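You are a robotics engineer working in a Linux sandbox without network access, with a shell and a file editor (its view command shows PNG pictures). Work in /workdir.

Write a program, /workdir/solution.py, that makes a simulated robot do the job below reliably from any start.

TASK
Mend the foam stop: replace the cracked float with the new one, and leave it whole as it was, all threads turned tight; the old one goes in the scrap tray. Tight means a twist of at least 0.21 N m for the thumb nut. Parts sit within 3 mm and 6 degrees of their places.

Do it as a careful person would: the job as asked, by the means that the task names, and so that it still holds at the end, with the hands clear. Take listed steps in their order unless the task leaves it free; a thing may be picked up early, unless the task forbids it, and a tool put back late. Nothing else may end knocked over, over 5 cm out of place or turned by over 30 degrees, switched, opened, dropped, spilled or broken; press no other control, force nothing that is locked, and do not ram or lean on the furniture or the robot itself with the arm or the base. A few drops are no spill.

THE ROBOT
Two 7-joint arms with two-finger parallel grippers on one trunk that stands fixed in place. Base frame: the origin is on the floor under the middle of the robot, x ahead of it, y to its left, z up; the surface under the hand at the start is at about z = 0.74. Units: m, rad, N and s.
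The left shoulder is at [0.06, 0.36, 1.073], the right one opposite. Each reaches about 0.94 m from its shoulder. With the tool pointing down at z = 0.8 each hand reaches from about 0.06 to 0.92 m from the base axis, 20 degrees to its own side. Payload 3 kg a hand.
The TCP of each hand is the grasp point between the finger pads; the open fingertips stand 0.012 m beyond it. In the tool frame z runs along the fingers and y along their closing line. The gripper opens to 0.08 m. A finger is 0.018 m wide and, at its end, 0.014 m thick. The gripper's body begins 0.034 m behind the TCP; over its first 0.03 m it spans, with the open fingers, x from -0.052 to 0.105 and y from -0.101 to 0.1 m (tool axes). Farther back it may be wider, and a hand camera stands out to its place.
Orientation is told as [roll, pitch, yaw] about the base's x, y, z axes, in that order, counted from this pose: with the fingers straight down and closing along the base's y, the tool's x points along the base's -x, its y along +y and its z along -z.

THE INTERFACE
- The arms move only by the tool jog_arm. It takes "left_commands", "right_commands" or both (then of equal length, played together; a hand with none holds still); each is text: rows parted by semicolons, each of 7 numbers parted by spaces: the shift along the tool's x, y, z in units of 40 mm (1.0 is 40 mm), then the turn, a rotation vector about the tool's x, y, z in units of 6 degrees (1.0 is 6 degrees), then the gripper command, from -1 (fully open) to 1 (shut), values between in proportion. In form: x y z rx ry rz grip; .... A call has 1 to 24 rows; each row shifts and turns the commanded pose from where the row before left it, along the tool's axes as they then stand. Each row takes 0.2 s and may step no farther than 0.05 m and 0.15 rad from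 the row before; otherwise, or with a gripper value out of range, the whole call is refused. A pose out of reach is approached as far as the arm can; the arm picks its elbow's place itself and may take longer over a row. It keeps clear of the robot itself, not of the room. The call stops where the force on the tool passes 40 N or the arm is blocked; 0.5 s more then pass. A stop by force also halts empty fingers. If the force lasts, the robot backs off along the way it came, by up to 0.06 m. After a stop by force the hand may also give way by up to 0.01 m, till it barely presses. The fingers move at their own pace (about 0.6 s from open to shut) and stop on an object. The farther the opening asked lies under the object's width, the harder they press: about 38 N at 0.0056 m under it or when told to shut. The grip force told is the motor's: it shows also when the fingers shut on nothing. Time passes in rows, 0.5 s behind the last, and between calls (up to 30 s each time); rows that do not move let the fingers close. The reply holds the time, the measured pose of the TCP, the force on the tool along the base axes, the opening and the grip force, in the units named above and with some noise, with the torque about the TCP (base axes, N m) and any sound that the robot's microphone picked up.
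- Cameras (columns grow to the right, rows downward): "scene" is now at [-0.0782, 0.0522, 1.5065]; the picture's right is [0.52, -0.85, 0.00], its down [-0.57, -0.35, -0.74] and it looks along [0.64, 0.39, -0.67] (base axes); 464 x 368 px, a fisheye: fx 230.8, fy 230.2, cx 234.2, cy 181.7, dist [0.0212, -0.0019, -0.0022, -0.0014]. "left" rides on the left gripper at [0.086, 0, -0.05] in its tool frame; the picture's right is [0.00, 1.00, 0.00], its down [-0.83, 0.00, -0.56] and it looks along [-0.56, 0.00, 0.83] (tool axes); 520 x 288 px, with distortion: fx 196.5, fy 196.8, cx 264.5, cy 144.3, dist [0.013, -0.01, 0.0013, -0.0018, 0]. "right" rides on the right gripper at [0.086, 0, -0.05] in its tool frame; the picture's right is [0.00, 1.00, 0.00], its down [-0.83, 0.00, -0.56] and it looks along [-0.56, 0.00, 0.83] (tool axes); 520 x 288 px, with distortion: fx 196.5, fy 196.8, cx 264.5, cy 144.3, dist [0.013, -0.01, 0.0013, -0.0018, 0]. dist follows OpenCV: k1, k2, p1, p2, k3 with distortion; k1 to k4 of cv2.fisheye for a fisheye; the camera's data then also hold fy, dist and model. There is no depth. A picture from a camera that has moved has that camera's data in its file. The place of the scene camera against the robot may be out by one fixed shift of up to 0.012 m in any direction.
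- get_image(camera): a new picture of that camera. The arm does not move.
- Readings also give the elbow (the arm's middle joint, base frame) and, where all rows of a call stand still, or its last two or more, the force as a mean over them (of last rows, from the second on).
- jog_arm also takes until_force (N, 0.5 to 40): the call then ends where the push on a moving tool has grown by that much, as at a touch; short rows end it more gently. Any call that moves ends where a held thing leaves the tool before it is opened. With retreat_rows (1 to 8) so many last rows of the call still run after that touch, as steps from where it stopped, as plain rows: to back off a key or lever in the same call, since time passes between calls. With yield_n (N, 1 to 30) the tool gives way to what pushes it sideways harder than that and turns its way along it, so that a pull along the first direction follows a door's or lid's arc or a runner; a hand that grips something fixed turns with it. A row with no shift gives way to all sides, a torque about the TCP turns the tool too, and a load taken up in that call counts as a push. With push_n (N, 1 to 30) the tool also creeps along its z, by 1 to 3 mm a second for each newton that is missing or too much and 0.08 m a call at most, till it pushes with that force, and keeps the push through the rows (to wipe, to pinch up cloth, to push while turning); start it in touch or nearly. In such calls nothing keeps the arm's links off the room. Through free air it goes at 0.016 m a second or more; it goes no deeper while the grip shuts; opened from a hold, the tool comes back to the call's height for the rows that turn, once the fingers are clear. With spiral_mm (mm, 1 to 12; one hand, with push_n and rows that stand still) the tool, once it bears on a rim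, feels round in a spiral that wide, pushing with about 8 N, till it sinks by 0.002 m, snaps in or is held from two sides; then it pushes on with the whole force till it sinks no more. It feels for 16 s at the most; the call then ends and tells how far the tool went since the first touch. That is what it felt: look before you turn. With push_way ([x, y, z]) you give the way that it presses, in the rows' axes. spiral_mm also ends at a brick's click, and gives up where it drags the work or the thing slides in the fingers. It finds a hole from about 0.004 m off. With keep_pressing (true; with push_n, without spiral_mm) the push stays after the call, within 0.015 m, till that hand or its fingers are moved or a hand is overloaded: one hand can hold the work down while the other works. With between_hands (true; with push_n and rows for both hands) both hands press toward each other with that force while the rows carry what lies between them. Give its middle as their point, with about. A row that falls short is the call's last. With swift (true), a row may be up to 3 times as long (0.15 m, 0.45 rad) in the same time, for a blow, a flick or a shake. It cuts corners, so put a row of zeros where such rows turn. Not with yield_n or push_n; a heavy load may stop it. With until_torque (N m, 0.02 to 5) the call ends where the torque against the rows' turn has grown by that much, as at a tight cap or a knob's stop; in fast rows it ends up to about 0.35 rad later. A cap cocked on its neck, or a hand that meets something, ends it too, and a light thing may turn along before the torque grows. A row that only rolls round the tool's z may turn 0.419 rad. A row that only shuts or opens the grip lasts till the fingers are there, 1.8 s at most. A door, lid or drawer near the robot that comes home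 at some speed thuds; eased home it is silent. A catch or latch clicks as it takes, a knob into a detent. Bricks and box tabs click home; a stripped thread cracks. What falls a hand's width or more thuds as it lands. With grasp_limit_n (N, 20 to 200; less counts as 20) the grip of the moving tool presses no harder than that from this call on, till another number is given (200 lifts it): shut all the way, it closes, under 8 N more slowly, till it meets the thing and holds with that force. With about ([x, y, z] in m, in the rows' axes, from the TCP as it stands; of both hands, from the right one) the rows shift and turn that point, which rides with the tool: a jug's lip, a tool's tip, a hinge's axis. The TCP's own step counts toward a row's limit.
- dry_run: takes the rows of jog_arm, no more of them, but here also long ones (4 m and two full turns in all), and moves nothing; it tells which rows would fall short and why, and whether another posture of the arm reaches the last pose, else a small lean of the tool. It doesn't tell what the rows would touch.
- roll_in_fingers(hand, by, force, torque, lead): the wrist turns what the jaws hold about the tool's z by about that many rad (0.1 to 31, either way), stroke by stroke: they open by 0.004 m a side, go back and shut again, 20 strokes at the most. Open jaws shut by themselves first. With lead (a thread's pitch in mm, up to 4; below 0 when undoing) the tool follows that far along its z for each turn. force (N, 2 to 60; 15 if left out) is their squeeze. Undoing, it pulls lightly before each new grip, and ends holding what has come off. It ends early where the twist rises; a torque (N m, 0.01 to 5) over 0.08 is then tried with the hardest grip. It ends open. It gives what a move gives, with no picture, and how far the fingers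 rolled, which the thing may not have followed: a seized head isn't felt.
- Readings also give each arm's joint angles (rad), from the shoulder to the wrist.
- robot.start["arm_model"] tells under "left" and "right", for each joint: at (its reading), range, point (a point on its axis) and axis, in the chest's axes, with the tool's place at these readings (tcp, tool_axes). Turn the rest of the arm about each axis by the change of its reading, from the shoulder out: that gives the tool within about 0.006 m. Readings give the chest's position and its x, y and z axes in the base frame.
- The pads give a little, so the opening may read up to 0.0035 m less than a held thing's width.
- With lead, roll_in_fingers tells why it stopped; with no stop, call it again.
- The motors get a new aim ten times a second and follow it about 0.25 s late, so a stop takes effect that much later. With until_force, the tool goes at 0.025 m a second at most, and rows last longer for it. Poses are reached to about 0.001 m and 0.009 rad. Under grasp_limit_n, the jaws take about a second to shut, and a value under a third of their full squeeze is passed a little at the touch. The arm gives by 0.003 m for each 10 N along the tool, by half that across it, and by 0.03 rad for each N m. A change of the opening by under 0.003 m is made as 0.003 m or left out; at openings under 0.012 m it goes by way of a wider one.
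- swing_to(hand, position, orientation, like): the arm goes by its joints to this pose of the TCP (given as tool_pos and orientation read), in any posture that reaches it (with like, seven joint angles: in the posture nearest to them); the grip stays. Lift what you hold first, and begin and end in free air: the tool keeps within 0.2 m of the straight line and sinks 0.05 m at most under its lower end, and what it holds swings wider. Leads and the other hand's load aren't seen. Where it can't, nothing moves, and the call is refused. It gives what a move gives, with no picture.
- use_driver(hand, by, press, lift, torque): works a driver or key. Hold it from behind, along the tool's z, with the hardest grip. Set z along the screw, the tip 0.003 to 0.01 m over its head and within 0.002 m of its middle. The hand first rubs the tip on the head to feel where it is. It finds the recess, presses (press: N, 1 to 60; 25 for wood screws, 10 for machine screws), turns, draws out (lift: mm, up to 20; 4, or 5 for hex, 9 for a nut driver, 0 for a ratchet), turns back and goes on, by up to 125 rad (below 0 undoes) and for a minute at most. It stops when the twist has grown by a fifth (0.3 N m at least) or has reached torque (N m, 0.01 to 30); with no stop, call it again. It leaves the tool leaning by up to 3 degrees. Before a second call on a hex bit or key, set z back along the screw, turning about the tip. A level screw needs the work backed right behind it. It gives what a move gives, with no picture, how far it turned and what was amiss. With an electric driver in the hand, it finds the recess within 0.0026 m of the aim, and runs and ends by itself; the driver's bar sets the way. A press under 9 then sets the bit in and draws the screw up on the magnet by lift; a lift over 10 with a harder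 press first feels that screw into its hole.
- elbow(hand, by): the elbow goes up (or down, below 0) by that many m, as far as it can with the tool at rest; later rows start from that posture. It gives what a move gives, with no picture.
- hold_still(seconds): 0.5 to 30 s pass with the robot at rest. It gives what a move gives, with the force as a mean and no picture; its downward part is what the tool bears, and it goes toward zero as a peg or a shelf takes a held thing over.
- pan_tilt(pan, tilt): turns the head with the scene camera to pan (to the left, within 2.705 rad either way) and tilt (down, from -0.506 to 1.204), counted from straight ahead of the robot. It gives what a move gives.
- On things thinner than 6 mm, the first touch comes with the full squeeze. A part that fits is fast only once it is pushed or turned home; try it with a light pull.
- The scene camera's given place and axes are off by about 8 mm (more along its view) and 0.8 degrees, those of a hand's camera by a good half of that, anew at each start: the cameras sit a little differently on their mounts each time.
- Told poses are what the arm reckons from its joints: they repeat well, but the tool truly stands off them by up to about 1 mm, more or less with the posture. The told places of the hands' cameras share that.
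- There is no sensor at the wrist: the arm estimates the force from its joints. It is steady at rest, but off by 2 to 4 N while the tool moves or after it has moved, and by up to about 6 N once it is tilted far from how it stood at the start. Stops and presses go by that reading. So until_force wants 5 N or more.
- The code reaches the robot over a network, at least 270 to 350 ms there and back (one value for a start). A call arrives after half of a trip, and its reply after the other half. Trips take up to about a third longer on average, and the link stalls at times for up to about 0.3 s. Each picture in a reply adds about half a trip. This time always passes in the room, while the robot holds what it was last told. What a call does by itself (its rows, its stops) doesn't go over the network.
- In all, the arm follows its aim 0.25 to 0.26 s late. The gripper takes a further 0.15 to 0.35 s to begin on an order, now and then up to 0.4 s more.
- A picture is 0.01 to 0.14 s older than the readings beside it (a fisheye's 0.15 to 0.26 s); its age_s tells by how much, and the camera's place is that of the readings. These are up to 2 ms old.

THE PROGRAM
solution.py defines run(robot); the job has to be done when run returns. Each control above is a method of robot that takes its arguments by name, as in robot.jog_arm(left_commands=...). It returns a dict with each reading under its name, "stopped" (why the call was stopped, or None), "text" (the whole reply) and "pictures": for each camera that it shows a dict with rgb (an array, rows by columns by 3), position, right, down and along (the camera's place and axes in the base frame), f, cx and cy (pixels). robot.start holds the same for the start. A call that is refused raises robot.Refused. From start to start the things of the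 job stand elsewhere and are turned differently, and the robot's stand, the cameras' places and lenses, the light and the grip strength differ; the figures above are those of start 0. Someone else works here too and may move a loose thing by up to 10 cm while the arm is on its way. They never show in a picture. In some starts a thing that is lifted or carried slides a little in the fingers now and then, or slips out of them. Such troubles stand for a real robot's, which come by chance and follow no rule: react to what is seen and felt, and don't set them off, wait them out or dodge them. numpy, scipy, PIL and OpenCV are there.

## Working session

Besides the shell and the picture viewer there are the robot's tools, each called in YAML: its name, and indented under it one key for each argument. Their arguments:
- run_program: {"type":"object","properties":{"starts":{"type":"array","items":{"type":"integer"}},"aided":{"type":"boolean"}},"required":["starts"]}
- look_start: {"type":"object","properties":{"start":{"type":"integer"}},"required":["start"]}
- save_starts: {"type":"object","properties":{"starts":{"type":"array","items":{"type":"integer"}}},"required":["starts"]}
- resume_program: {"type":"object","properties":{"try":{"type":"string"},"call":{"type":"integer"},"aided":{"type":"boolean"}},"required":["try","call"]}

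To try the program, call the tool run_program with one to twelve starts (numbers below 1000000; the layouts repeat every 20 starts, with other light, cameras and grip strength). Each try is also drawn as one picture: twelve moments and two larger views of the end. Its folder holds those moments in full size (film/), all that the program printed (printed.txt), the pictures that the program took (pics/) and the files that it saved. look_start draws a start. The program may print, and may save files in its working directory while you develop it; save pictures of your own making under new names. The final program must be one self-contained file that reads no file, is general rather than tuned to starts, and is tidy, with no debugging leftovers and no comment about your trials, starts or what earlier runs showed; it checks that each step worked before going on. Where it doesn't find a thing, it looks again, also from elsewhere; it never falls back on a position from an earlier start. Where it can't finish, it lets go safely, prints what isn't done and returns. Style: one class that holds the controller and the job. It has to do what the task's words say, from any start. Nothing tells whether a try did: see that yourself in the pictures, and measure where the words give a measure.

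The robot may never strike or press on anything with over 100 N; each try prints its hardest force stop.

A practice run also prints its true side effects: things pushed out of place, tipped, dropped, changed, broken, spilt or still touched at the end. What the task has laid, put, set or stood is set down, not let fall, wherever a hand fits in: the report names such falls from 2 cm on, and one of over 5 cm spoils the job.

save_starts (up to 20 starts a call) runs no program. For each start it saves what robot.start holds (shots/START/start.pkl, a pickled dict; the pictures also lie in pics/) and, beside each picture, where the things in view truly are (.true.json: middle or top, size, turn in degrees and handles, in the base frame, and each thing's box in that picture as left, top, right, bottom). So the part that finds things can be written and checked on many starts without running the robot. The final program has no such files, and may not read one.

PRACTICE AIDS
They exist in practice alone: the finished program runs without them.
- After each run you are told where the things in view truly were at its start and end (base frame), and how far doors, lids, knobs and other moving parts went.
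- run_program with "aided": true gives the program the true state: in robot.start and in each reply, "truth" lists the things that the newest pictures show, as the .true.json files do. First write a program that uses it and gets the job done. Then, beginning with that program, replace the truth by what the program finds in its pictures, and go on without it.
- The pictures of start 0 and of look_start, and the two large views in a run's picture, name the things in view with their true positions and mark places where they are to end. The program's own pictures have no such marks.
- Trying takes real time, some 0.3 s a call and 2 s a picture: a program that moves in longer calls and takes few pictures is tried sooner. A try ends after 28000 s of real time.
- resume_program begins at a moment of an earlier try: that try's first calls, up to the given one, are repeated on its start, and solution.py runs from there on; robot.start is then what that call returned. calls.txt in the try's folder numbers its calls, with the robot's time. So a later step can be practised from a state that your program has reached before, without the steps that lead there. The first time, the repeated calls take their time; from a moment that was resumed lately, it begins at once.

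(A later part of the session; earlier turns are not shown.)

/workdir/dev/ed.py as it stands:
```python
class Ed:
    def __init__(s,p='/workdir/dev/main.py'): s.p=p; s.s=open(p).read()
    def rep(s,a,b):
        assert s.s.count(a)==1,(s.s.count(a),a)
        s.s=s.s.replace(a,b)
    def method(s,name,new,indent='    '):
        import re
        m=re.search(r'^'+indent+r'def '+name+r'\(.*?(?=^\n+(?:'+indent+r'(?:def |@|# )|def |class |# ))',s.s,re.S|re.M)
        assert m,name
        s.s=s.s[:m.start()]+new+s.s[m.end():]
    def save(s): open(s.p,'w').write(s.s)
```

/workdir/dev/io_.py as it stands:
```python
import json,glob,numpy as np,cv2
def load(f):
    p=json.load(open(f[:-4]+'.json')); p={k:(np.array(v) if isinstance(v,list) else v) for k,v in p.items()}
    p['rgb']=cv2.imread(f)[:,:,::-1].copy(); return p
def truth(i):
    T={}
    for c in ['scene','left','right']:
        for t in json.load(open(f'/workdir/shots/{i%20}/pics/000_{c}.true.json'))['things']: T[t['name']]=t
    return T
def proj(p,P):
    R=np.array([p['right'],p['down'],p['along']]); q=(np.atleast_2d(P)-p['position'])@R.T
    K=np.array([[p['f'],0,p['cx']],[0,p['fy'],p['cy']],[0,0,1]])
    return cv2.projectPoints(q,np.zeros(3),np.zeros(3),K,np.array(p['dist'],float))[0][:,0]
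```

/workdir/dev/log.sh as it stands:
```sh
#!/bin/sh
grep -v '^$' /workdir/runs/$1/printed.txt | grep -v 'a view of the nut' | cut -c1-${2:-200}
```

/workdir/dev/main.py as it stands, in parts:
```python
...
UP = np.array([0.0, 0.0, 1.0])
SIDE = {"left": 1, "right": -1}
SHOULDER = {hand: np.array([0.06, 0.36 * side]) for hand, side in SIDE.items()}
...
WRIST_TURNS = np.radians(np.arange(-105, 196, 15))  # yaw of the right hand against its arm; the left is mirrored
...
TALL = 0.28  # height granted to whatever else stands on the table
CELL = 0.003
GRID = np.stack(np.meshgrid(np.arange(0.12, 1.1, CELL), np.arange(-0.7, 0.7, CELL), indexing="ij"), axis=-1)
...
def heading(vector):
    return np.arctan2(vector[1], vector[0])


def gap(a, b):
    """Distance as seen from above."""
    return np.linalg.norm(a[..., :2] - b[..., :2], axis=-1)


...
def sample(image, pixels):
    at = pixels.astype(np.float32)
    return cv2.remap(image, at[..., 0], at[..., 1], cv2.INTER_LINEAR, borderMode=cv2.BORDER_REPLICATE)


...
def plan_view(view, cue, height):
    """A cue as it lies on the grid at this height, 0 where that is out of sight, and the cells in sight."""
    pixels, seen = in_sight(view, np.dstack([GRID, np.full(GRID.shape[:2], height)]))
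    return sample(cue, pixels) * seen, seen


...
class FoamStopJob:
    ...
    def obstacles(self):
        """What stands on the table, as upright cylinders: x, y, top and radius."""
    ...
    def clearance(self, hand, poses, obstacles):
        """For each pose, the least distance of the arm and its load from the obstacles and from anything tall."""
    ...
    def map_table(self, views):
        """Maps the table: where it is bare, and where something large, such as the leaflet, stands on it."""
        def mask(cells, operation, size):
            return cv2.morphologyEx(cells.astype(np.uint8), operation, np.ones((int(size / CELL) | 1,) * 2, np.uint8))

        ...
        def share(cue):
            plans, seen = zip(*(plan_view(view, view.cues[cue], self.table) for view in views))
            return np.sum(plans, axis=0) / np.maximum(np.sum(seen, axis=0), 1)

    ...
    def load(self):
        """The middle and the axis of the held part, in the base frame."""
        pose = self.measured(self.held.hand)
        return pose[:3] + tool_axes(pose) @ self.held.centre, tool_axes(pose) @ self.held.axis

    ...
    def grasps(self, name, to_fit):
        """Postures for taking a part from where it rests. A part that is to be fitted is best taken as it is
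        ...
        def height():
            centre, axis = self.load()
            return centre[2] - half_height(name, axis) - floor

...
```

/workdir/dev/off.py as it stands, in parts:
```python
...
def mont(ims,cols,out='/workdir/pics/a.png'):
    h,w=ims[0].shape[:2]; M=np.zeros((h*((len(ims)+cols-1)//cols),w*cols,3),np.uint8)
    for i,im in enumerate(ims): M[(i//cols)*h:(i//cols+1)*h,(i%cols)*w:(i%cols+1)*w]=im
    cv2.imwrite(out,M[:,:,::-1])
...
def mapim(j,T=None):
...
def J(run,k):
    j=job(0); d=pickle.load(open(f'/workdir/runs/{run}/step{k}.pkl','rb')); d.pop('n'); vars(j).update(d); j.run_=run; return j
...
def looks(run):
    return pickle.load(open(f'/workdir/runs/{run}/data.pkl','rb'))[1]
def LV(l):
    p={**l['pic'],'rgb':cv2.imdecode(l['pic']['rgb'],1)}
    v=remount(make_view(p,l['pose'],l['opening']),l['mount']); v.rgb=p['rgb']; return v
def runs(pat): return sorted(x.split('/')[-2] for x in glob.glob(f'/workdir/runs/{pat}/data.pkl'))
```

```bash
cd /workdir/dev; for s in 72 73 74 75 76 77 78 79 80 81 82 83; do echo "#### $s"; ./log.sh 023_start$s 170 | grep -E 'PLAN|FAULT|Trying|Stopped|mended|nip_up|twists|afresh|Trace|Error|While|left out|stopped' | grep -v 'roll_in' | uniq -c | head -20; done; ./log.sh 023_start79 200 | sed -n '1,12p;/=== step 6/,+45p'
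```

```text
#### 72
      1    [223 t=742] jog_arm stopped: stopped in row 3 (right hand): the torque grew by the amount asked; the commanded pose is now the measured one
      1    [224 t=744] jog_arm stopped: stopped in row 3 (right hand): the torque grew by the amount asked; the commanded pose is now the measured one
      1    [225 t=746] jog_arm stopped: stopped in row 3 (right hand): the torque grew by the amount asked; the commanded pose is now the measured one
      1    [226 t=747] jog_arm stopped: stopped in row 3 (right hand): the torque grew by the amount asked; the commanded pose is now the measured one
      1    [227 t=748] jog_arm stopped: stopped in row 3 (right hand): the torque grew by the amount asked; the commanded pose is now the measured one
      1 [227 t=748]   twists right: [0.6, 0.6, 0.6, 0.6, 0.6] grip 35.0
      1 [231 t=754]   twists right: [0.17, 0.19, 0.13] grip 0.1
      1 [231 t=754]   nip_up right: 0.437
      1 The foam stop is mended, and the cracked float lies in the scrap tray.
#### 73
      1    [177 t=504] jog_arm stopped: stopped in row 6 (right hand): the held thing left the tool; the commanded pose is now the measured one
      1 Trying again: the chamber head has slipped out of the fingers.
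      1    [217 t=572] jog_arm stopped: stopped in row 6 (right hand): the held thing left the tool; the commanded pose is now the measured one
      1 Trying again: the thumb nut has slipped out of the fingers.
      1    [276 t=671] jog_arm stopped: stopped in row 5 (right hand): the held thing left the tool; the commanded pose is now the measured one
      1 Trying again: the thumb nut has slipped out of the fingers.
      1 [317 t=900]   twists right: [0.2, 0.03, 0.25, 0.29, 0.4] grip 31.2
      1 [321 t=906]   twists right: [0.0, -0.08, -0.09] grip 0.0
      1 [321 t=906]   nip_up right: 0.370
      1 The foam stop is mended, and the cracked float lies in the scrap tray.
#### 74
      1    [217 t=565] jog_arm stopped: stopped in row 2 (right hand): it sank and bears again, or is held from two sides; the commanded pose is now the measured one
      1 [235 t=752]   twists right: [0.17, 0.63, 0.42, 0.44, 0.66] grip 35.3
      1 [239 t=758]   twists right: [0.02, 0.04, 0.09] grip 0.1
      1 [239 t=758]   nip_up right: 0.527
      1 The foam stop is mended, and the cracked float lies in the scrap tray.
#### 75
      1    [137 t=428] jog_arm stopped: stopped in row 8 (left hand): the held thing left the tool; the commanded pose is now the measured one
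      1 Trying again: the new float has slipped out of the fingers.
      1    [162 t=463] jog_arm stopped: stopped in row 4 (left hand): the held thing left the tool; the commanded pose is now the measured one
      1 Trying again: the new float has slipped out of the fingers.
      1 [285 t=847]   twists right: [0.56, 0.76, 0.72, 0.77, 0.98] grip 40.0
      1 [289 t=853]   twists right: [0.17, 0.21, 0.15] grip 0.0
      1 [289 t=853]   nip_up right: 0.660
      1 The foam stop is mended, and the cracked float lies in the scrap tray.
#### 76
      1    [243 t=759] jog_arm stopped: stopped in row 3 (left hand): the torque grew by the amount asked; the commanded pose is now the measured one
      1    [244 t=760] jog_arm stopped: stopped in row 3 (left hand): the torque grew by the amount asked; the commanded pose is now the measured one
      1    [245 t=762] jog_arm stopped: stopped in row 3 (left hand): the torque grew by the amount asked; the commanded pose is now the measured one
      1 [245 t=762]   twists left: [0.5, 0.67, 0.6, 0.6, 0.6] grip 33.0
      1 [249 t=767]   twists left: [0.07, 0.03, 0.03] grip 0.0
      1 [249 t=767]   nip_up left: 0.580
      1 The foam stop is mended, and the cracked float lies in the scrap tray.
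#### 77
      1 [230 t=736]   twists right: [0.2, 0.55, 0.64, 0.62, 0.53] grip 39.3
      1 [234 t=742]   twists right: [0.07, -0.06, -0.06] grip 0.0
      1 [234 t=742]   nip_up right: 0.620
      1 The foam stop is mended, and the cracked float lies in the scrap tray.
#### 78
      1 [226 t=747]   twists right: [0.4, 0.5, 0.64, 0.61, 0.57] grip 38.4
      1 [230 t=752]   twists right: [-0.01, -0.12, -0.19] grip 0.0
      1 [230 t=752]   nip_up right: 0.713
      1 The foam stop is mended, and the cracked float lies in the scrap tray.
#### 79
     12 Trying again: no hand reaches the new float.
      1 Traceback (most recent call last):
      1     if self.n > 750: raise SystemError('too many calls')
      1 SystemError: too many calls
#### 80
      1    [161 t=474] jog_arm stopped: stopped in row 8 (right hand): the held thing left the tool; the commanded pose is now the measured one
      1 Trying again: the sight tube has slipped out of the fingers.
      1 [266 t=829]   twists right: [0.31, 0.38, 0.11, 0.14, 0.43] grip 38.7
      1 [270 t=835]   twists right: [0.05, 0.04, 0.05] grip 0.1
      1 [270 t=835]   nip_up right: 0.327
      1 The foam stop is mended, and the cracked float lies in the scrap tray.
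#### 81
      1 [245 t=780]   twists right: [0.35, 0.2, 0.2, 0.34, 0.49] grip 39.7
      1 [249 t=785]   twists right: [-0.1, -0.02, -0.01] grip 0.0
      1 [249 t=785]   nip_up right: 0.437
      1 The foam stop is mended, and the cracked float lies in the scrap tray.
#### 82
      1    [217 t=557] jog_arm stopped: stopped in row 2 (right hand): it sank and bears again, or is held from two sides; the commanded pose is now the measured one
      1 [235 t=755]   twists right: [0.1, -0.13, 0.22, 0.22, 0.38] grip 34.5
      1 [239 t=761]   twists right: [-0.08, -0.08, -0.07] grip 0.1
      1 [239 t=761]   nip_up right: 0.350
      1 The foam stop is mended, and the cracked float lies in the scrap tray.
#### 83
      1    [56 t=271] jog_arm stopped: stopped in row 3 (right hand): the held thing left the tool; the commanded pose is now the measured one
      1 Trying again: the thumb nut has slipped out of the fingers.
      1    [181 t=533] jog_arm stopped: stopped in row 4 (right hand): the held thing left the tool; the commanded pose is now the measured one
      1 Trying again: the sight tube has slipped out of the fingers.
      1    [218 t=591] jog_arm stopped: stopped in row 6 (right hand): the held thing left the tool; the commanded pose is now the measured one
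      1 Trying again: the sight tube has slipped out of the fingers.
      1 [299 t=879]   twists right: [0.45, 0.34, 0.45, 0.82, 0.74] grip 34.1
      1 [303 t=886]   twists right: [0.06, 0.0, -0.05] grip 0.2
      1 [303 t=886]   nip_up right: 0.667
      1 The foam stop is mended, and the cracked float lies in the scrap tray.
=== step 1 at call 0
[25 t=31]   calibrate left: 5 views mount [ 0.0046  0.0001 -0.0084  0.0026 -0.0034  0.003 ] rod [0.5245 0.1005 0.7402] err(mm) [-0.5  0.5  0.2] tilt 0 yaw -90.0
[46 t=63]   calibrate right: 5 views mount [-0.0033  0.0006 -0.0054 -0.      0.0014 -0.002 ] rod [0.5256 0.1005 0.7394] err(mm) [ 0.6  0.5 -0.6] tilt 0 yaw -90.0
[46 t=63]   spot_tray : [ 0.66   -0.058   0.7398] 120 err(mm) [  0.    3.  -14.2] tilt 0 yaw -59.0
[46 t=63]   survey : table 0.7398 pipes 90 new 0.74 [0.6883 0.2731 0.7589] ax [0. 0. 1.] sure False err(mm) [ 1.3 -2.9 -0.1] tilt 0 yaw -70.0
=== step 2 at call 46
[46 t=63] pick nut False
[47 t=63]   choose the thumb nut: right [0.5256 0.1005 0.8974 0.     0.     2.6125] cost [0.15] of 42
[51 t=81]   lower right: by 0.0851 touched False z 0.8973 F [0.3, -0.5, -0.1]
[51 t=81] unscrew right
   [54 t=274] roll_in_fingers stopped: it has come off its thread and is still held
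[57 t=277]   inspect : nut sc 0.36 0.41 c [-0.0012  0.      6.1419] ax [ 0.001  0.    -1.   ] err(mm) [ 0.5  0.4 -1.3] tilt 1 yaw 19.0
=== step 6 at call 127
[127 t=406] pick new True
Trying again: no hand reaches the new float.
[127 t=406] recover 
[127 t=406] search new float
[130 t=413]   choose a place to look from: left [ 0.6341  0.2321  0.9595  0.      0.3    -2.4936] cost [0.86] of 14
[134 t=420]   choose a place to look from: left [ 0.682   0.351   0.9595  0.      0.3    -3.1561] cost [1.62] of 7
[139 t=425]   choose a place to look from: left [ 0.5311  0.2847  0.9595  0.      0.3    -1.853 ] cost [0.25] of 42
[142 t=429]   choose a place to look from: left [ 0.7104  0.0448  0.9595  0.      0.3    -2.193 ] cost [1.82] of 14
[147 t=437]   choose a place to look from: left [ 0.5181  0.04    0.9595  0.      0.3    -2.0586] cost [0.18] of 42
[150 t=440]   choose a place to look from: left [ 0.415   0.3302  0.9595  0.      0.3    -0.2963] cost [0.58] of 42
[153 t=445]   choose a place to look from: left [ 0.4106  0.0693  0.9595  0.      0.3    -0.4691] cost [0.27] of 42
[158 t=454]   choose a place to look from: right [ 0.7003 -0.1036  0.9595  0.      0.3     2.3898] cost [0.79] of 42
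[162 t=461]   choose a place to look from: right [ 0.508  -0.0966  0.9595  0.      0.3     2.2375] cost [0.18] of 42
[165 t=464]   choose a place to look from: right [ 0.3607 -0.0829  0.9595  0.      0.3     1.4121] cost [0.25] of 42
[168 t=468]   choose a place to look from: right [ 0.7195 -0.3393  0.9595  0.      0.3     2.0365] cost [0.61] of 42
[171 t=472]   choose a place to look from: right [ 0.5378 -0.3331  0.9595  0.      0.3     1.7511] cost [0.22] of 42
[174 t=476]   choose a place to look from: right [ 0.4174 -0.3915  0.9595  0.      0.3     0.1247] cost [0.41] of 42
[179 t=484]   choose a place to look from: left [ 0.6383  0.2088  0.889   0.      0.5    -2.2318] cost [0.56] of 15
[182 t=492] pick new True
Trying again: no hand reaches the new float.
[182 t=492] recover 
[183 t=494] search new float
[184 t=494]   choose a place to look from: left [ 0.6232  0.2509  0.9595  0.      0.3    -2.7501] cost [0.69] of 14
[188 t=498]   choose a place to look from: left [ 0.682   0.351   0.9595  0.      0.3    -3.1561] cost [1.59] of 7
[193 t=503]   choose a place to look from: left [ 0.5311  0.2847  0.9595  0.      0.3    -1.853 ] cost [0.25] of 42
[196 t=507]   choose a place to look from: left [ 0.7104  0.0448  0.9595  0.      0.3    -2.193 ] cost [1.82] of 14
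[201 t=513]   choose a place to look from: left [ 0.5181  0.04    0.9595  0.      0.3    -2.0586] cost [0.18] of 42
[204 t=516]   choose a place to look from: left [ 0.415   0.3302  0.9595  0.      0.3    -0.2963] cost [0.58] of 42
[207 t=521]   choose a place to look from: left [ 0.4106  0.0693  0.9595  0.      0.3    -0.4691] cost [0.27] of 42
[212 t=530]   choose a place to look from: right [ 0.7003 -0.1036  0.9595  0.      0.3     2.3898] cost [0.79] of 42
[216 t=537]   choose a place to look from: right [ 0.508  -0.0966  0.9595  0.      0.3     2.2375] cost [0.18] of 42
[219 t=540]   choose a place to look from: right [ 0.3607 -0.0829  0.9595  0.      0.3     1.4121] cost [0.25] of 42
[222 t=543]   choose a place to look from: right [ 0.7195 -0.3393  0.9595  0.      0.3     2.0365] cost [0.61] of 42
[225 t=548]   choose a place to look from: right [ 0.5378 -0.3331  0.9595  0.      0.3     1.7511] cost [0.22] of 42
[228 t=552]   choose a place to look from: right [ 0.4174 -0.3915  0.9595  0.      0.3     0.1247] cost [0.41] of 42
[233 t=561]   choose a place to look from: left [ 0.6052  0.2662  0.889   0.      0.5    -3.0119] cost [1.03] of 16
[236 t=569] pick new True
Trying again: no hand reaches the new float.
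[236 t=569] recover 
[237 t=571] search new float
[238 t=571]   choose a place to look from: left [ 0.6228  0.2509  0.9595  0.      0.3    -2.7502] cost [0.6] of 14
[242 t=574]   choose a place to look from: left [ 0.682   0.351   0.9595  0.      0.3    -3.1561] cost [1.59] of 7
[247 t=579]   choose a place to look from: left [ 0.5311  0.2847  0.9595  0.      0.3    -1.853 ] cost [0.25] of 42
[250 t=584]   choose a place to look from: left [ 0.7104  0.0448  0.9595  0.      0.3    -2.193 ] cost [1.82] of 14
[255 t=590]   choose a place to look from: left [ 0.5181  0.04    0.9595  0.      0.3    -2.0586] cost [0.18] of 42
```

```bash
cd /workdir/dev; cat > t35.py <<'E'
from off import *
j=J('023_start79',6); L=looks('023_start79')
T=L[-1]['truth']; print(T['leaflet'])
ims=[cv2.resize(mapim(j,T),(780,546),interpolation=cv2.INTER_NEAREST)]
for l in L[:2]+[l for l in L if l['step']==6][:3]: ims.append(cv2.resize(LV(l).rgb,(780,546)))
mont(ims,2)
p=j.parts['new'].centre
print(sample(j.tall_room,((p[None,None,1::-1]-GRID[0,0,::-1])/CELL)))
for hand in SIDE:
  j.jaws[hand]=0.054
  for tilt in (0,0.435,0.87,-0.45):
    b=heading(p[:2]-SHOULDER[hand]); poses=np.array([[*(p+0.007*UP),0,tilt,b-SIDE[hand]*a] for a in WRIST_TURNS]); o=j.obstacles(); o[gap(o,p)<0.03,2]=0
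    print(hand,tilt,(1000*j.clearance(hand,poses,o)).round().astype(int))
E
python t35.py
```

```text
{'name': 'leaflet', 'centre': [0.844, 0.305, 0.873], 'size': [0.42, 0.193, 0.265], 'yaw': -96.0, 'tilt': 0, 'foot_top_z': [0.74, 1.005]}
[[0.0167]]
left 0 [-144 -147 -148 -130  -98  -47  -44  -40  -52  -57 -106 -153 -144 -147 -148 -130  -98 -146 -172 -176 -163]
left 0.435 [-140 -149 -174 -188 -175 -142 -135 -126 -109 -150 -185 -183 -158 -135 -121  -91  -49  -88  -86  -91  -81]
left 0.87 [-110 -150 -188 -224 -222 -211 -202 -204 -195 -217 -224 -217 -179 -127  -98  -57  -29  -39  -35  -33  -36]
left -0.45 [-159 -134 -121  -90  -45  -14  -24  -34  -33  -50  -59 -102 -140 -149 -175 -189 -178 -212 -235 -235 -228]
right 0 [-125  -79  -47  -52  -52  -52  -76 -114 -142 -154 -142 -149 -125 -117 -150 -171 -171 -164 -121 -114 -142]
right 0.435 [-188 -171 -122 -120 -131 -118 -161 -183 -189 -158 -142 -124  -78  -60  -73  -85  -82  -90  -58  -76 -109]
right 0.87 [-222 -222 -197 -197 -210 -195 -217 -223 -211 -161 -134  -87  -61  -59  -45  -26  -43  -24  -39  -42  -83]
right -0.45 [ -77  -60  -42  -30  -27  -20  -23  -74 -107 -130 -141 -175 -189 -179 -222 -233 -233 -226 -182 -185 -190]
```

View /workdir/pics/a.png

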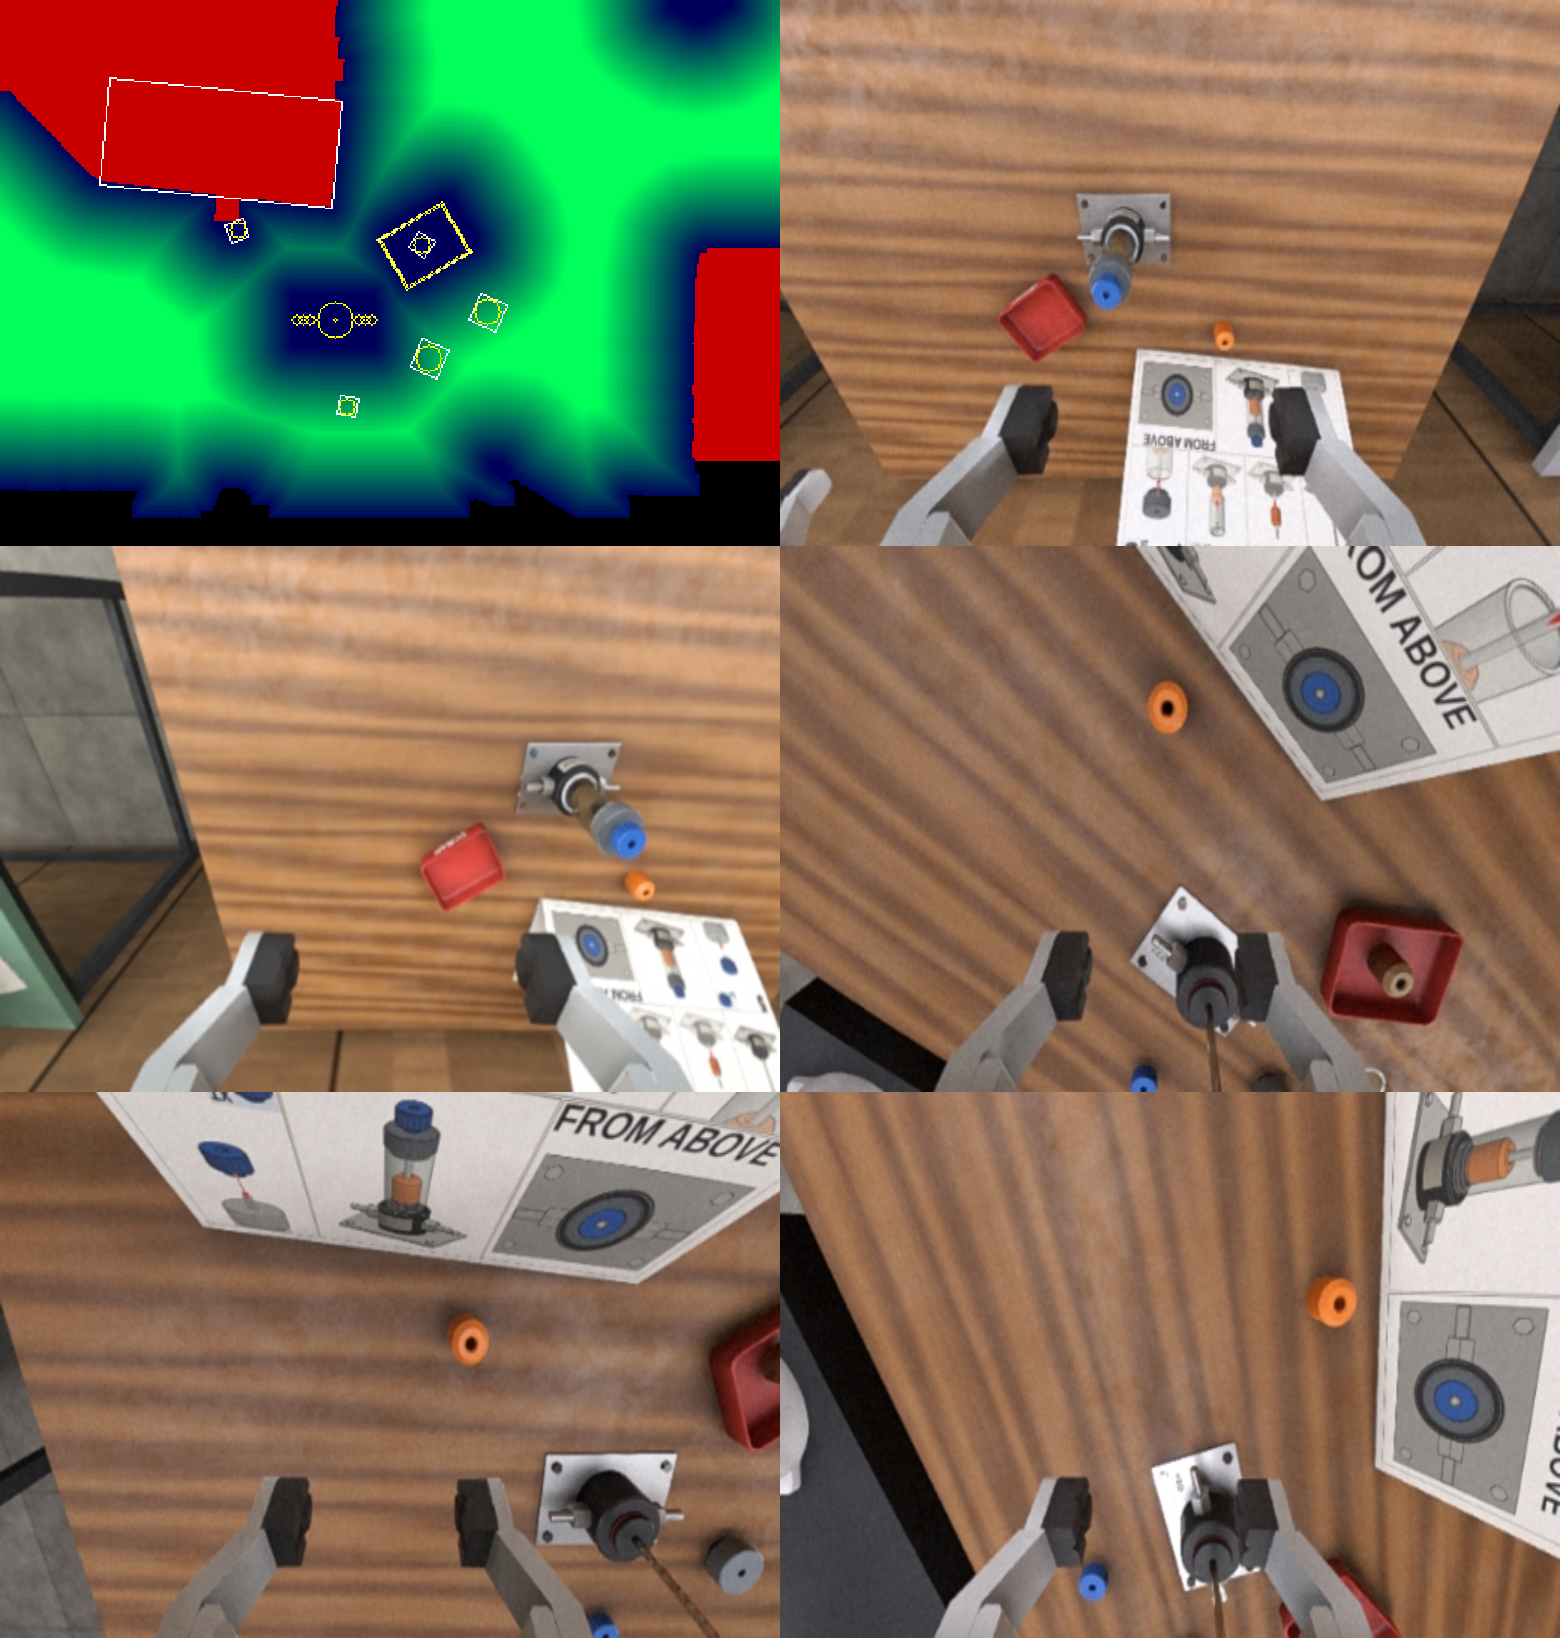

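```bash
cd /workdir/dev; cat > e7.py <<'E'
from ed import Ed
e=Ed()
e.rep('''        def share(cue):
            plans, seen = zip(*(plan_view(view, view.cues[cue], self.table) for view in views))
            return np.sum(plans, axis=0) / np.maximum(np.sum(seen, axis=0), 1)

        wood = mask(share("wood") > 0.45, cv2.MORPH_OPEN, 0.03)
        known = wood | mask(share("tray") > 0.3, cv2.MORPH_OPEN, 0.03)
''','''        def covered_by(*names):
            plans, seen = zip(*(plan_view(view, np.max([view.cues[name] for name in names], axis=0), self.table)
                                for view in views))
            return mask(np.sum(plans, axis=0) > 0.45 * np.sum(seen, axis=0), cv2.MORPH_OPEN, 0.03)

        wood, known = covered_by("wood"), covered_by("wood", "tray", "new")
''')
e.rep('''        room = sample(self.tall_room, (points[..., 1::-1] - GRID[0, 0, ::-1]) / CELL)
        return (np.minimum(apart, np.maximum(room + 0.15 * height, height - TALL)) - radii).min(axis=1)''',
'''        feet = points[..., :2] - height[..., None] * [TALL_LEAN, 0]
        room = sample(self.tall_room, (feet - GRID[0, 0])[..., ::-1] / CELL)
        return (np.minimum(apart, np.maximum(room, height - TALL)) - radii).min(axis=1)''')
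e.rep('''TALL = 0.28  # height granted to whatever else stands on the table''','''TALL, TALL_LEAN = 0.28, 0.28  # height granted to the leaflet, and the slope by which its face leans away at least''')
e.save()
E
python e7.py
python - <<'E'
import json,glob
for i in range(20):
    for f in glob.glob(f'/workdir/shots/{i}/pics/*.true.json'):
        d=json.load(open(f)); d=d if isinstance(d,list) else d.get('things',d)
        t=[x for x in d if x.get('name')=='leaflet']
        if t: print(i,t[0]['centre'],t[0]['size'],t[0]['yaw']); break
E
cat > t36.py <<'E'
from off import *
ims=[]
for run in runs('023_*')+runs('016_*'):
    L=looks(run); j=J(run,6); l1=[l for l in L if l['step']==1]
    j.map_table([LV(l) for l in l1]); T=l1[-1]['truth']
    if not j.parts['new']: continue
    P=sorted(j.grasps('new',True),key=lambda p:p[0]); c,h,p=P[0]; o=j.obstacles(); o[gap(o,j.parts['new'].centre)<0.03,2]=0
    print(run,len(P),'%.2f'%c,h,p.round(2),j.clearance(h,p[None],o).round(3))
    ims.append(cv2.resize(mapim(j,T),(400,280),interpolation=cv2.INTER_AREA))
mont(ims,4)
E
python t36.py
```

```text
2 [0.934, 0.218, 0.873] [0.42, 0.193, 0.265] -71.0
4 [0.789, 0.335, 0.873] [0.42, 0.193, 0.265] -69.0
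7 [0.943, 0.403, 0.873] [0.42, 0.193, 0.265] -67.0
9 [0.81, 0.413, 0.873] [0.42, 0.193, 0.265] -73.0
14 [0.872, 0.261, 0.873] [0.42, 0.193, 0.265] -96.0
18 [0.814, 0.347, 0.873] [0.42, 0.193, 0.265] -89.0
023_start72 96 0.12 right [0.34 0.05 0.77 0.   0.87 3.06] [0.035]
023_start73 163 0.11 right [0.37 0.21 0.77 0.   0.87 2.91] [0.068]
023_start74 125 0.40 left [ 0.48  0.22  0.77  0.    0.87 -0.05] [0.035]
023_start75 143 0.48 left [0.56 0.27 0.77 0.   0.87 0.61] [0.036]
023_start76 5 6.42 left [ 0.55  0.03  0.77  0.    0.44 -1.65] [0.01]
023_start77 158 0.67 left [ 0.6   0.2   0.77  0.    0.87 -0.82] [0.029]
023_start78 150 0.30 left [ 0.44  0.33  0.77  0.    0.87 -0.33] [0.03]
023_start79 31 1.34 left [ 0.69  0.27  0.77  0.    0.87 -2.76] [0.03]
023_start80 79 0.90 left [0.59 0.15 0.77 0.   0.87 0.66] [0.019]
023_start81 9 6.51 left [ 0.53  0.04  0.77  0.    0.44 -1.9 ] [0.008]
023_start82 3 7.80 right [ 0.76 -0.05  0.77  0.    0.44 -1.16] [0.008]
023_start83 82 1.40 left [ 0.5  -0.02  0.77  0.    0.87 -2.28] [0.012]
016_start40 78 0.88 left [0.59 0.14 0.77 0.   0.87 0.66] [0.02]
016_start42 37 4.29 right [ 0.76 -0.05  0.77  0.    0.87 -0.89] [0.002]
016_start43 77 0.04 right [ 0.5  -0.02  0.77  0.    0.87  2.49] [0.039]
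016_start44 107 0.06 right [0.41 0.12 0.77 0.   0.87 2.52] [0.042]Traceback (most recent call last):
  File "/workdir/dev/t36.py", line 4, in <module>
    L=looks(run); j=J(run,6); l1=[l for l in L if l['step']==1]
                    ~^^^^^^^
  File "/workdir/dev/off.py", line 45, in J
    j=job(0); d=pickle.load(open(f'/workdir/runs/{run}/step{k}.pkl','rb')); d.pop('n'); vars(j).update(d); j.run_=run; return j
                            ~~~~^^^^^^^^^^^^^^^^^^^^^^^^^^^^^^^^^^^^^^^^^
FileNotFoundError: [Errno 2] No such file or directory: '/workdir/runs/016_start45/step6.pkl'
```

View /workdir/pics/a.png

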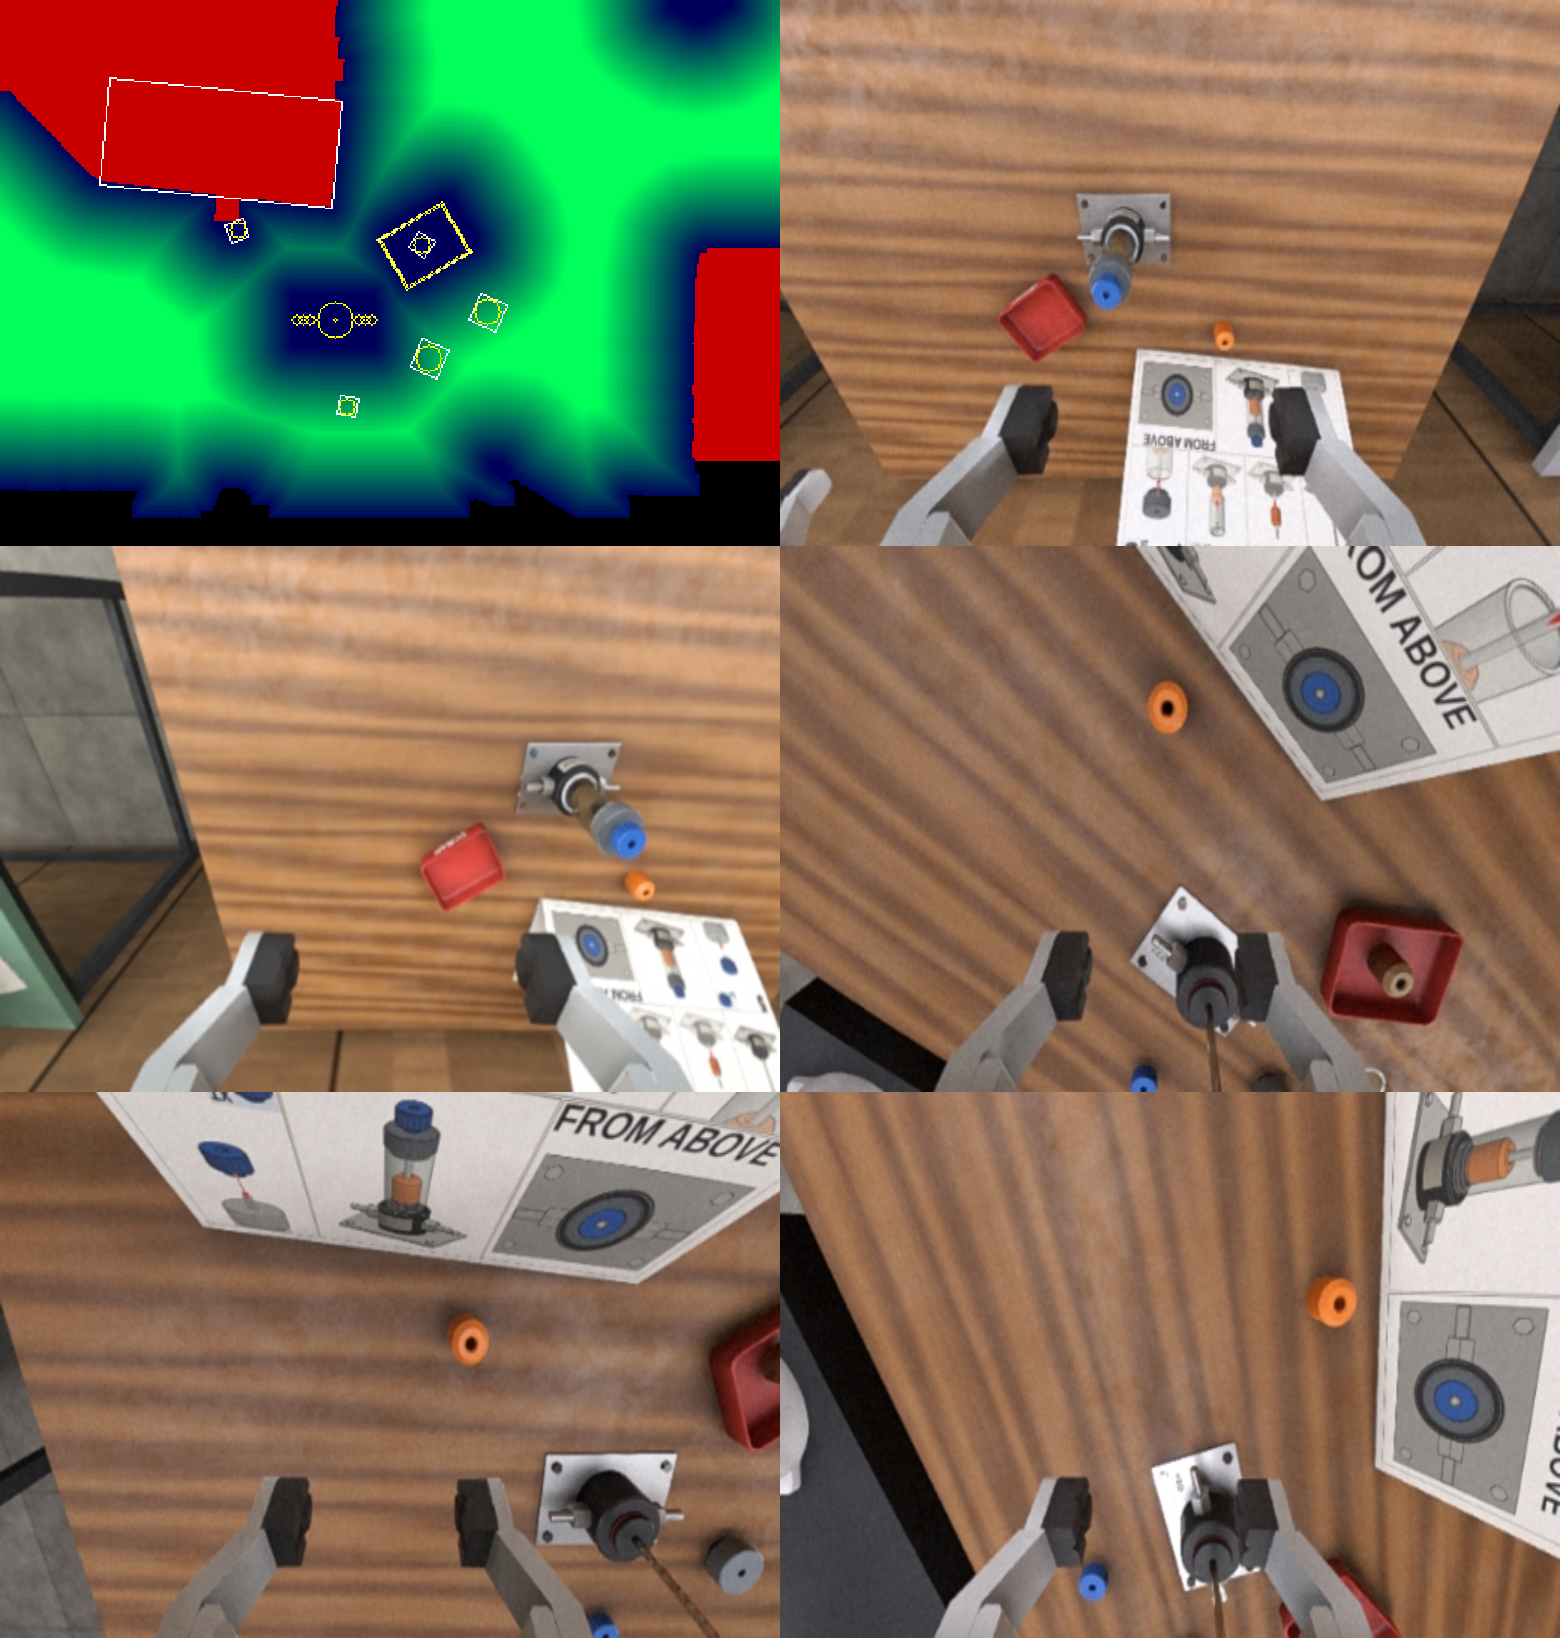

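```bash
cd /workdir/dev; sed -i "s/for run in runs('023_\*')+runs('016_\*'):/for run in [r for r in runs('023_*')+runs('016_*') if glob.glob(f'\/workdir\/runs\/{r}\/step6.pkl')]:/" t36.py; python t36.py | tail -8;  for s in 76 81 82; do ./log.sh 023_start$s 200 | grep -E 'choose the new|free place'; done
```

```text
016_start42 37 4.29 right [ 0.76 -0.05  0.77  0.    0.87 -0.89] [0.002]
016_start43 77 0.04 right [ 0.5  -0.02  0.77  0.    0.87  2.49] [0.039]
016_start44 107 0.06 right [0.41 0.12 0.77 0.   0.87 2.52] [0.042]
016_start47 93 0.84 left [0.62 0.29 0.77 0.   0.87 0.65] [0.053]
016_start49 110 0.60 right [0.42 0.23 0.77 0.   0.87 2.59] [0.042]
016_start50 53 0.77 left [ 0.67  0.22  0.77  0.    0.87 -2.57] [0.024]
016_start51 112 1.20 left [0.66 0.21 0.77 0.   0.87 1.07] [0.017]
016_start52 86 0.14 right [0.34 0.05 0.77 0.   0.87 3.06] [0.027]
[64 t=292]   choose a free place for the thumb nut: left [0.603  0.224  0.7563 0.     0.     0.0164] cost [0.95] of 315
[81 t=323]   choose a free place for the chamber head: left [ 0.6037  0.3498  0.7559  0.      0.     -0.2802] cost [1.26] of 315
[98 t=360]   choose a free place for the sight tube: left [ 0.5191  0.1401  0.8036  0.      0.87   -2.0177] cost [1.48] of 259
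[150 t=430]   choose the new float: left [ 0.5471  0.0251  0.7656  0.      0.87   -1.9113] cost [0.73] of 45
[58 t=272]   choose a free place for the thumb nut: right [ 0.708  -0.28    0.7553  0.      0.      2.2172] cost [2.11] of 273
[75 t=304]   choose a free place for the chamber head: right [ 0.6448 -0.3839  0.7554  0.      0.      1.7899] cost [2.12] of 210
[92 t=339]   choose a free place for the sight tube: right [ 0.456  -0.049   0.8015  0.      0.87    1.1893] cost [1.86] of 148
[127 t=401]   choose the new float: right [0.5266 0.0439 0.7655 0.     0.     0.1898] cost [5.4] of 22
[137 t=418]   choose a free place for the new float: right [0.4983 0.1402 0.7656 0.     0.     0.5896] cost [2.4] of 189
[148 t=439]   choose the new float: left [ 0.4985  0.141   0.7649  0.      0.87   -2.2957] cost [0.54] of 112
[58 t=272]   choose a free place for the thumb nut: right [ 0.561  -0.175   0.7593  0.      0.      2.1863] cost [0.94] of 315
[75 t=304]   choose a free place for the chamber head: right [ 0.6029 -0.2804  0.7568  0.      0.      1.4553] cost [1.31] of 302
[92 t=336]   choose a free place for the sight tube: right [ 0.4765 -0.0932  0.8032  0.      0.87    1.3583] cost [1.46] of 131
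[130 t=402]   choose the new float: left [ 0.757  -0.0528  0.7657  0.      0.87    1.2979] cost [3.88] of 66
```

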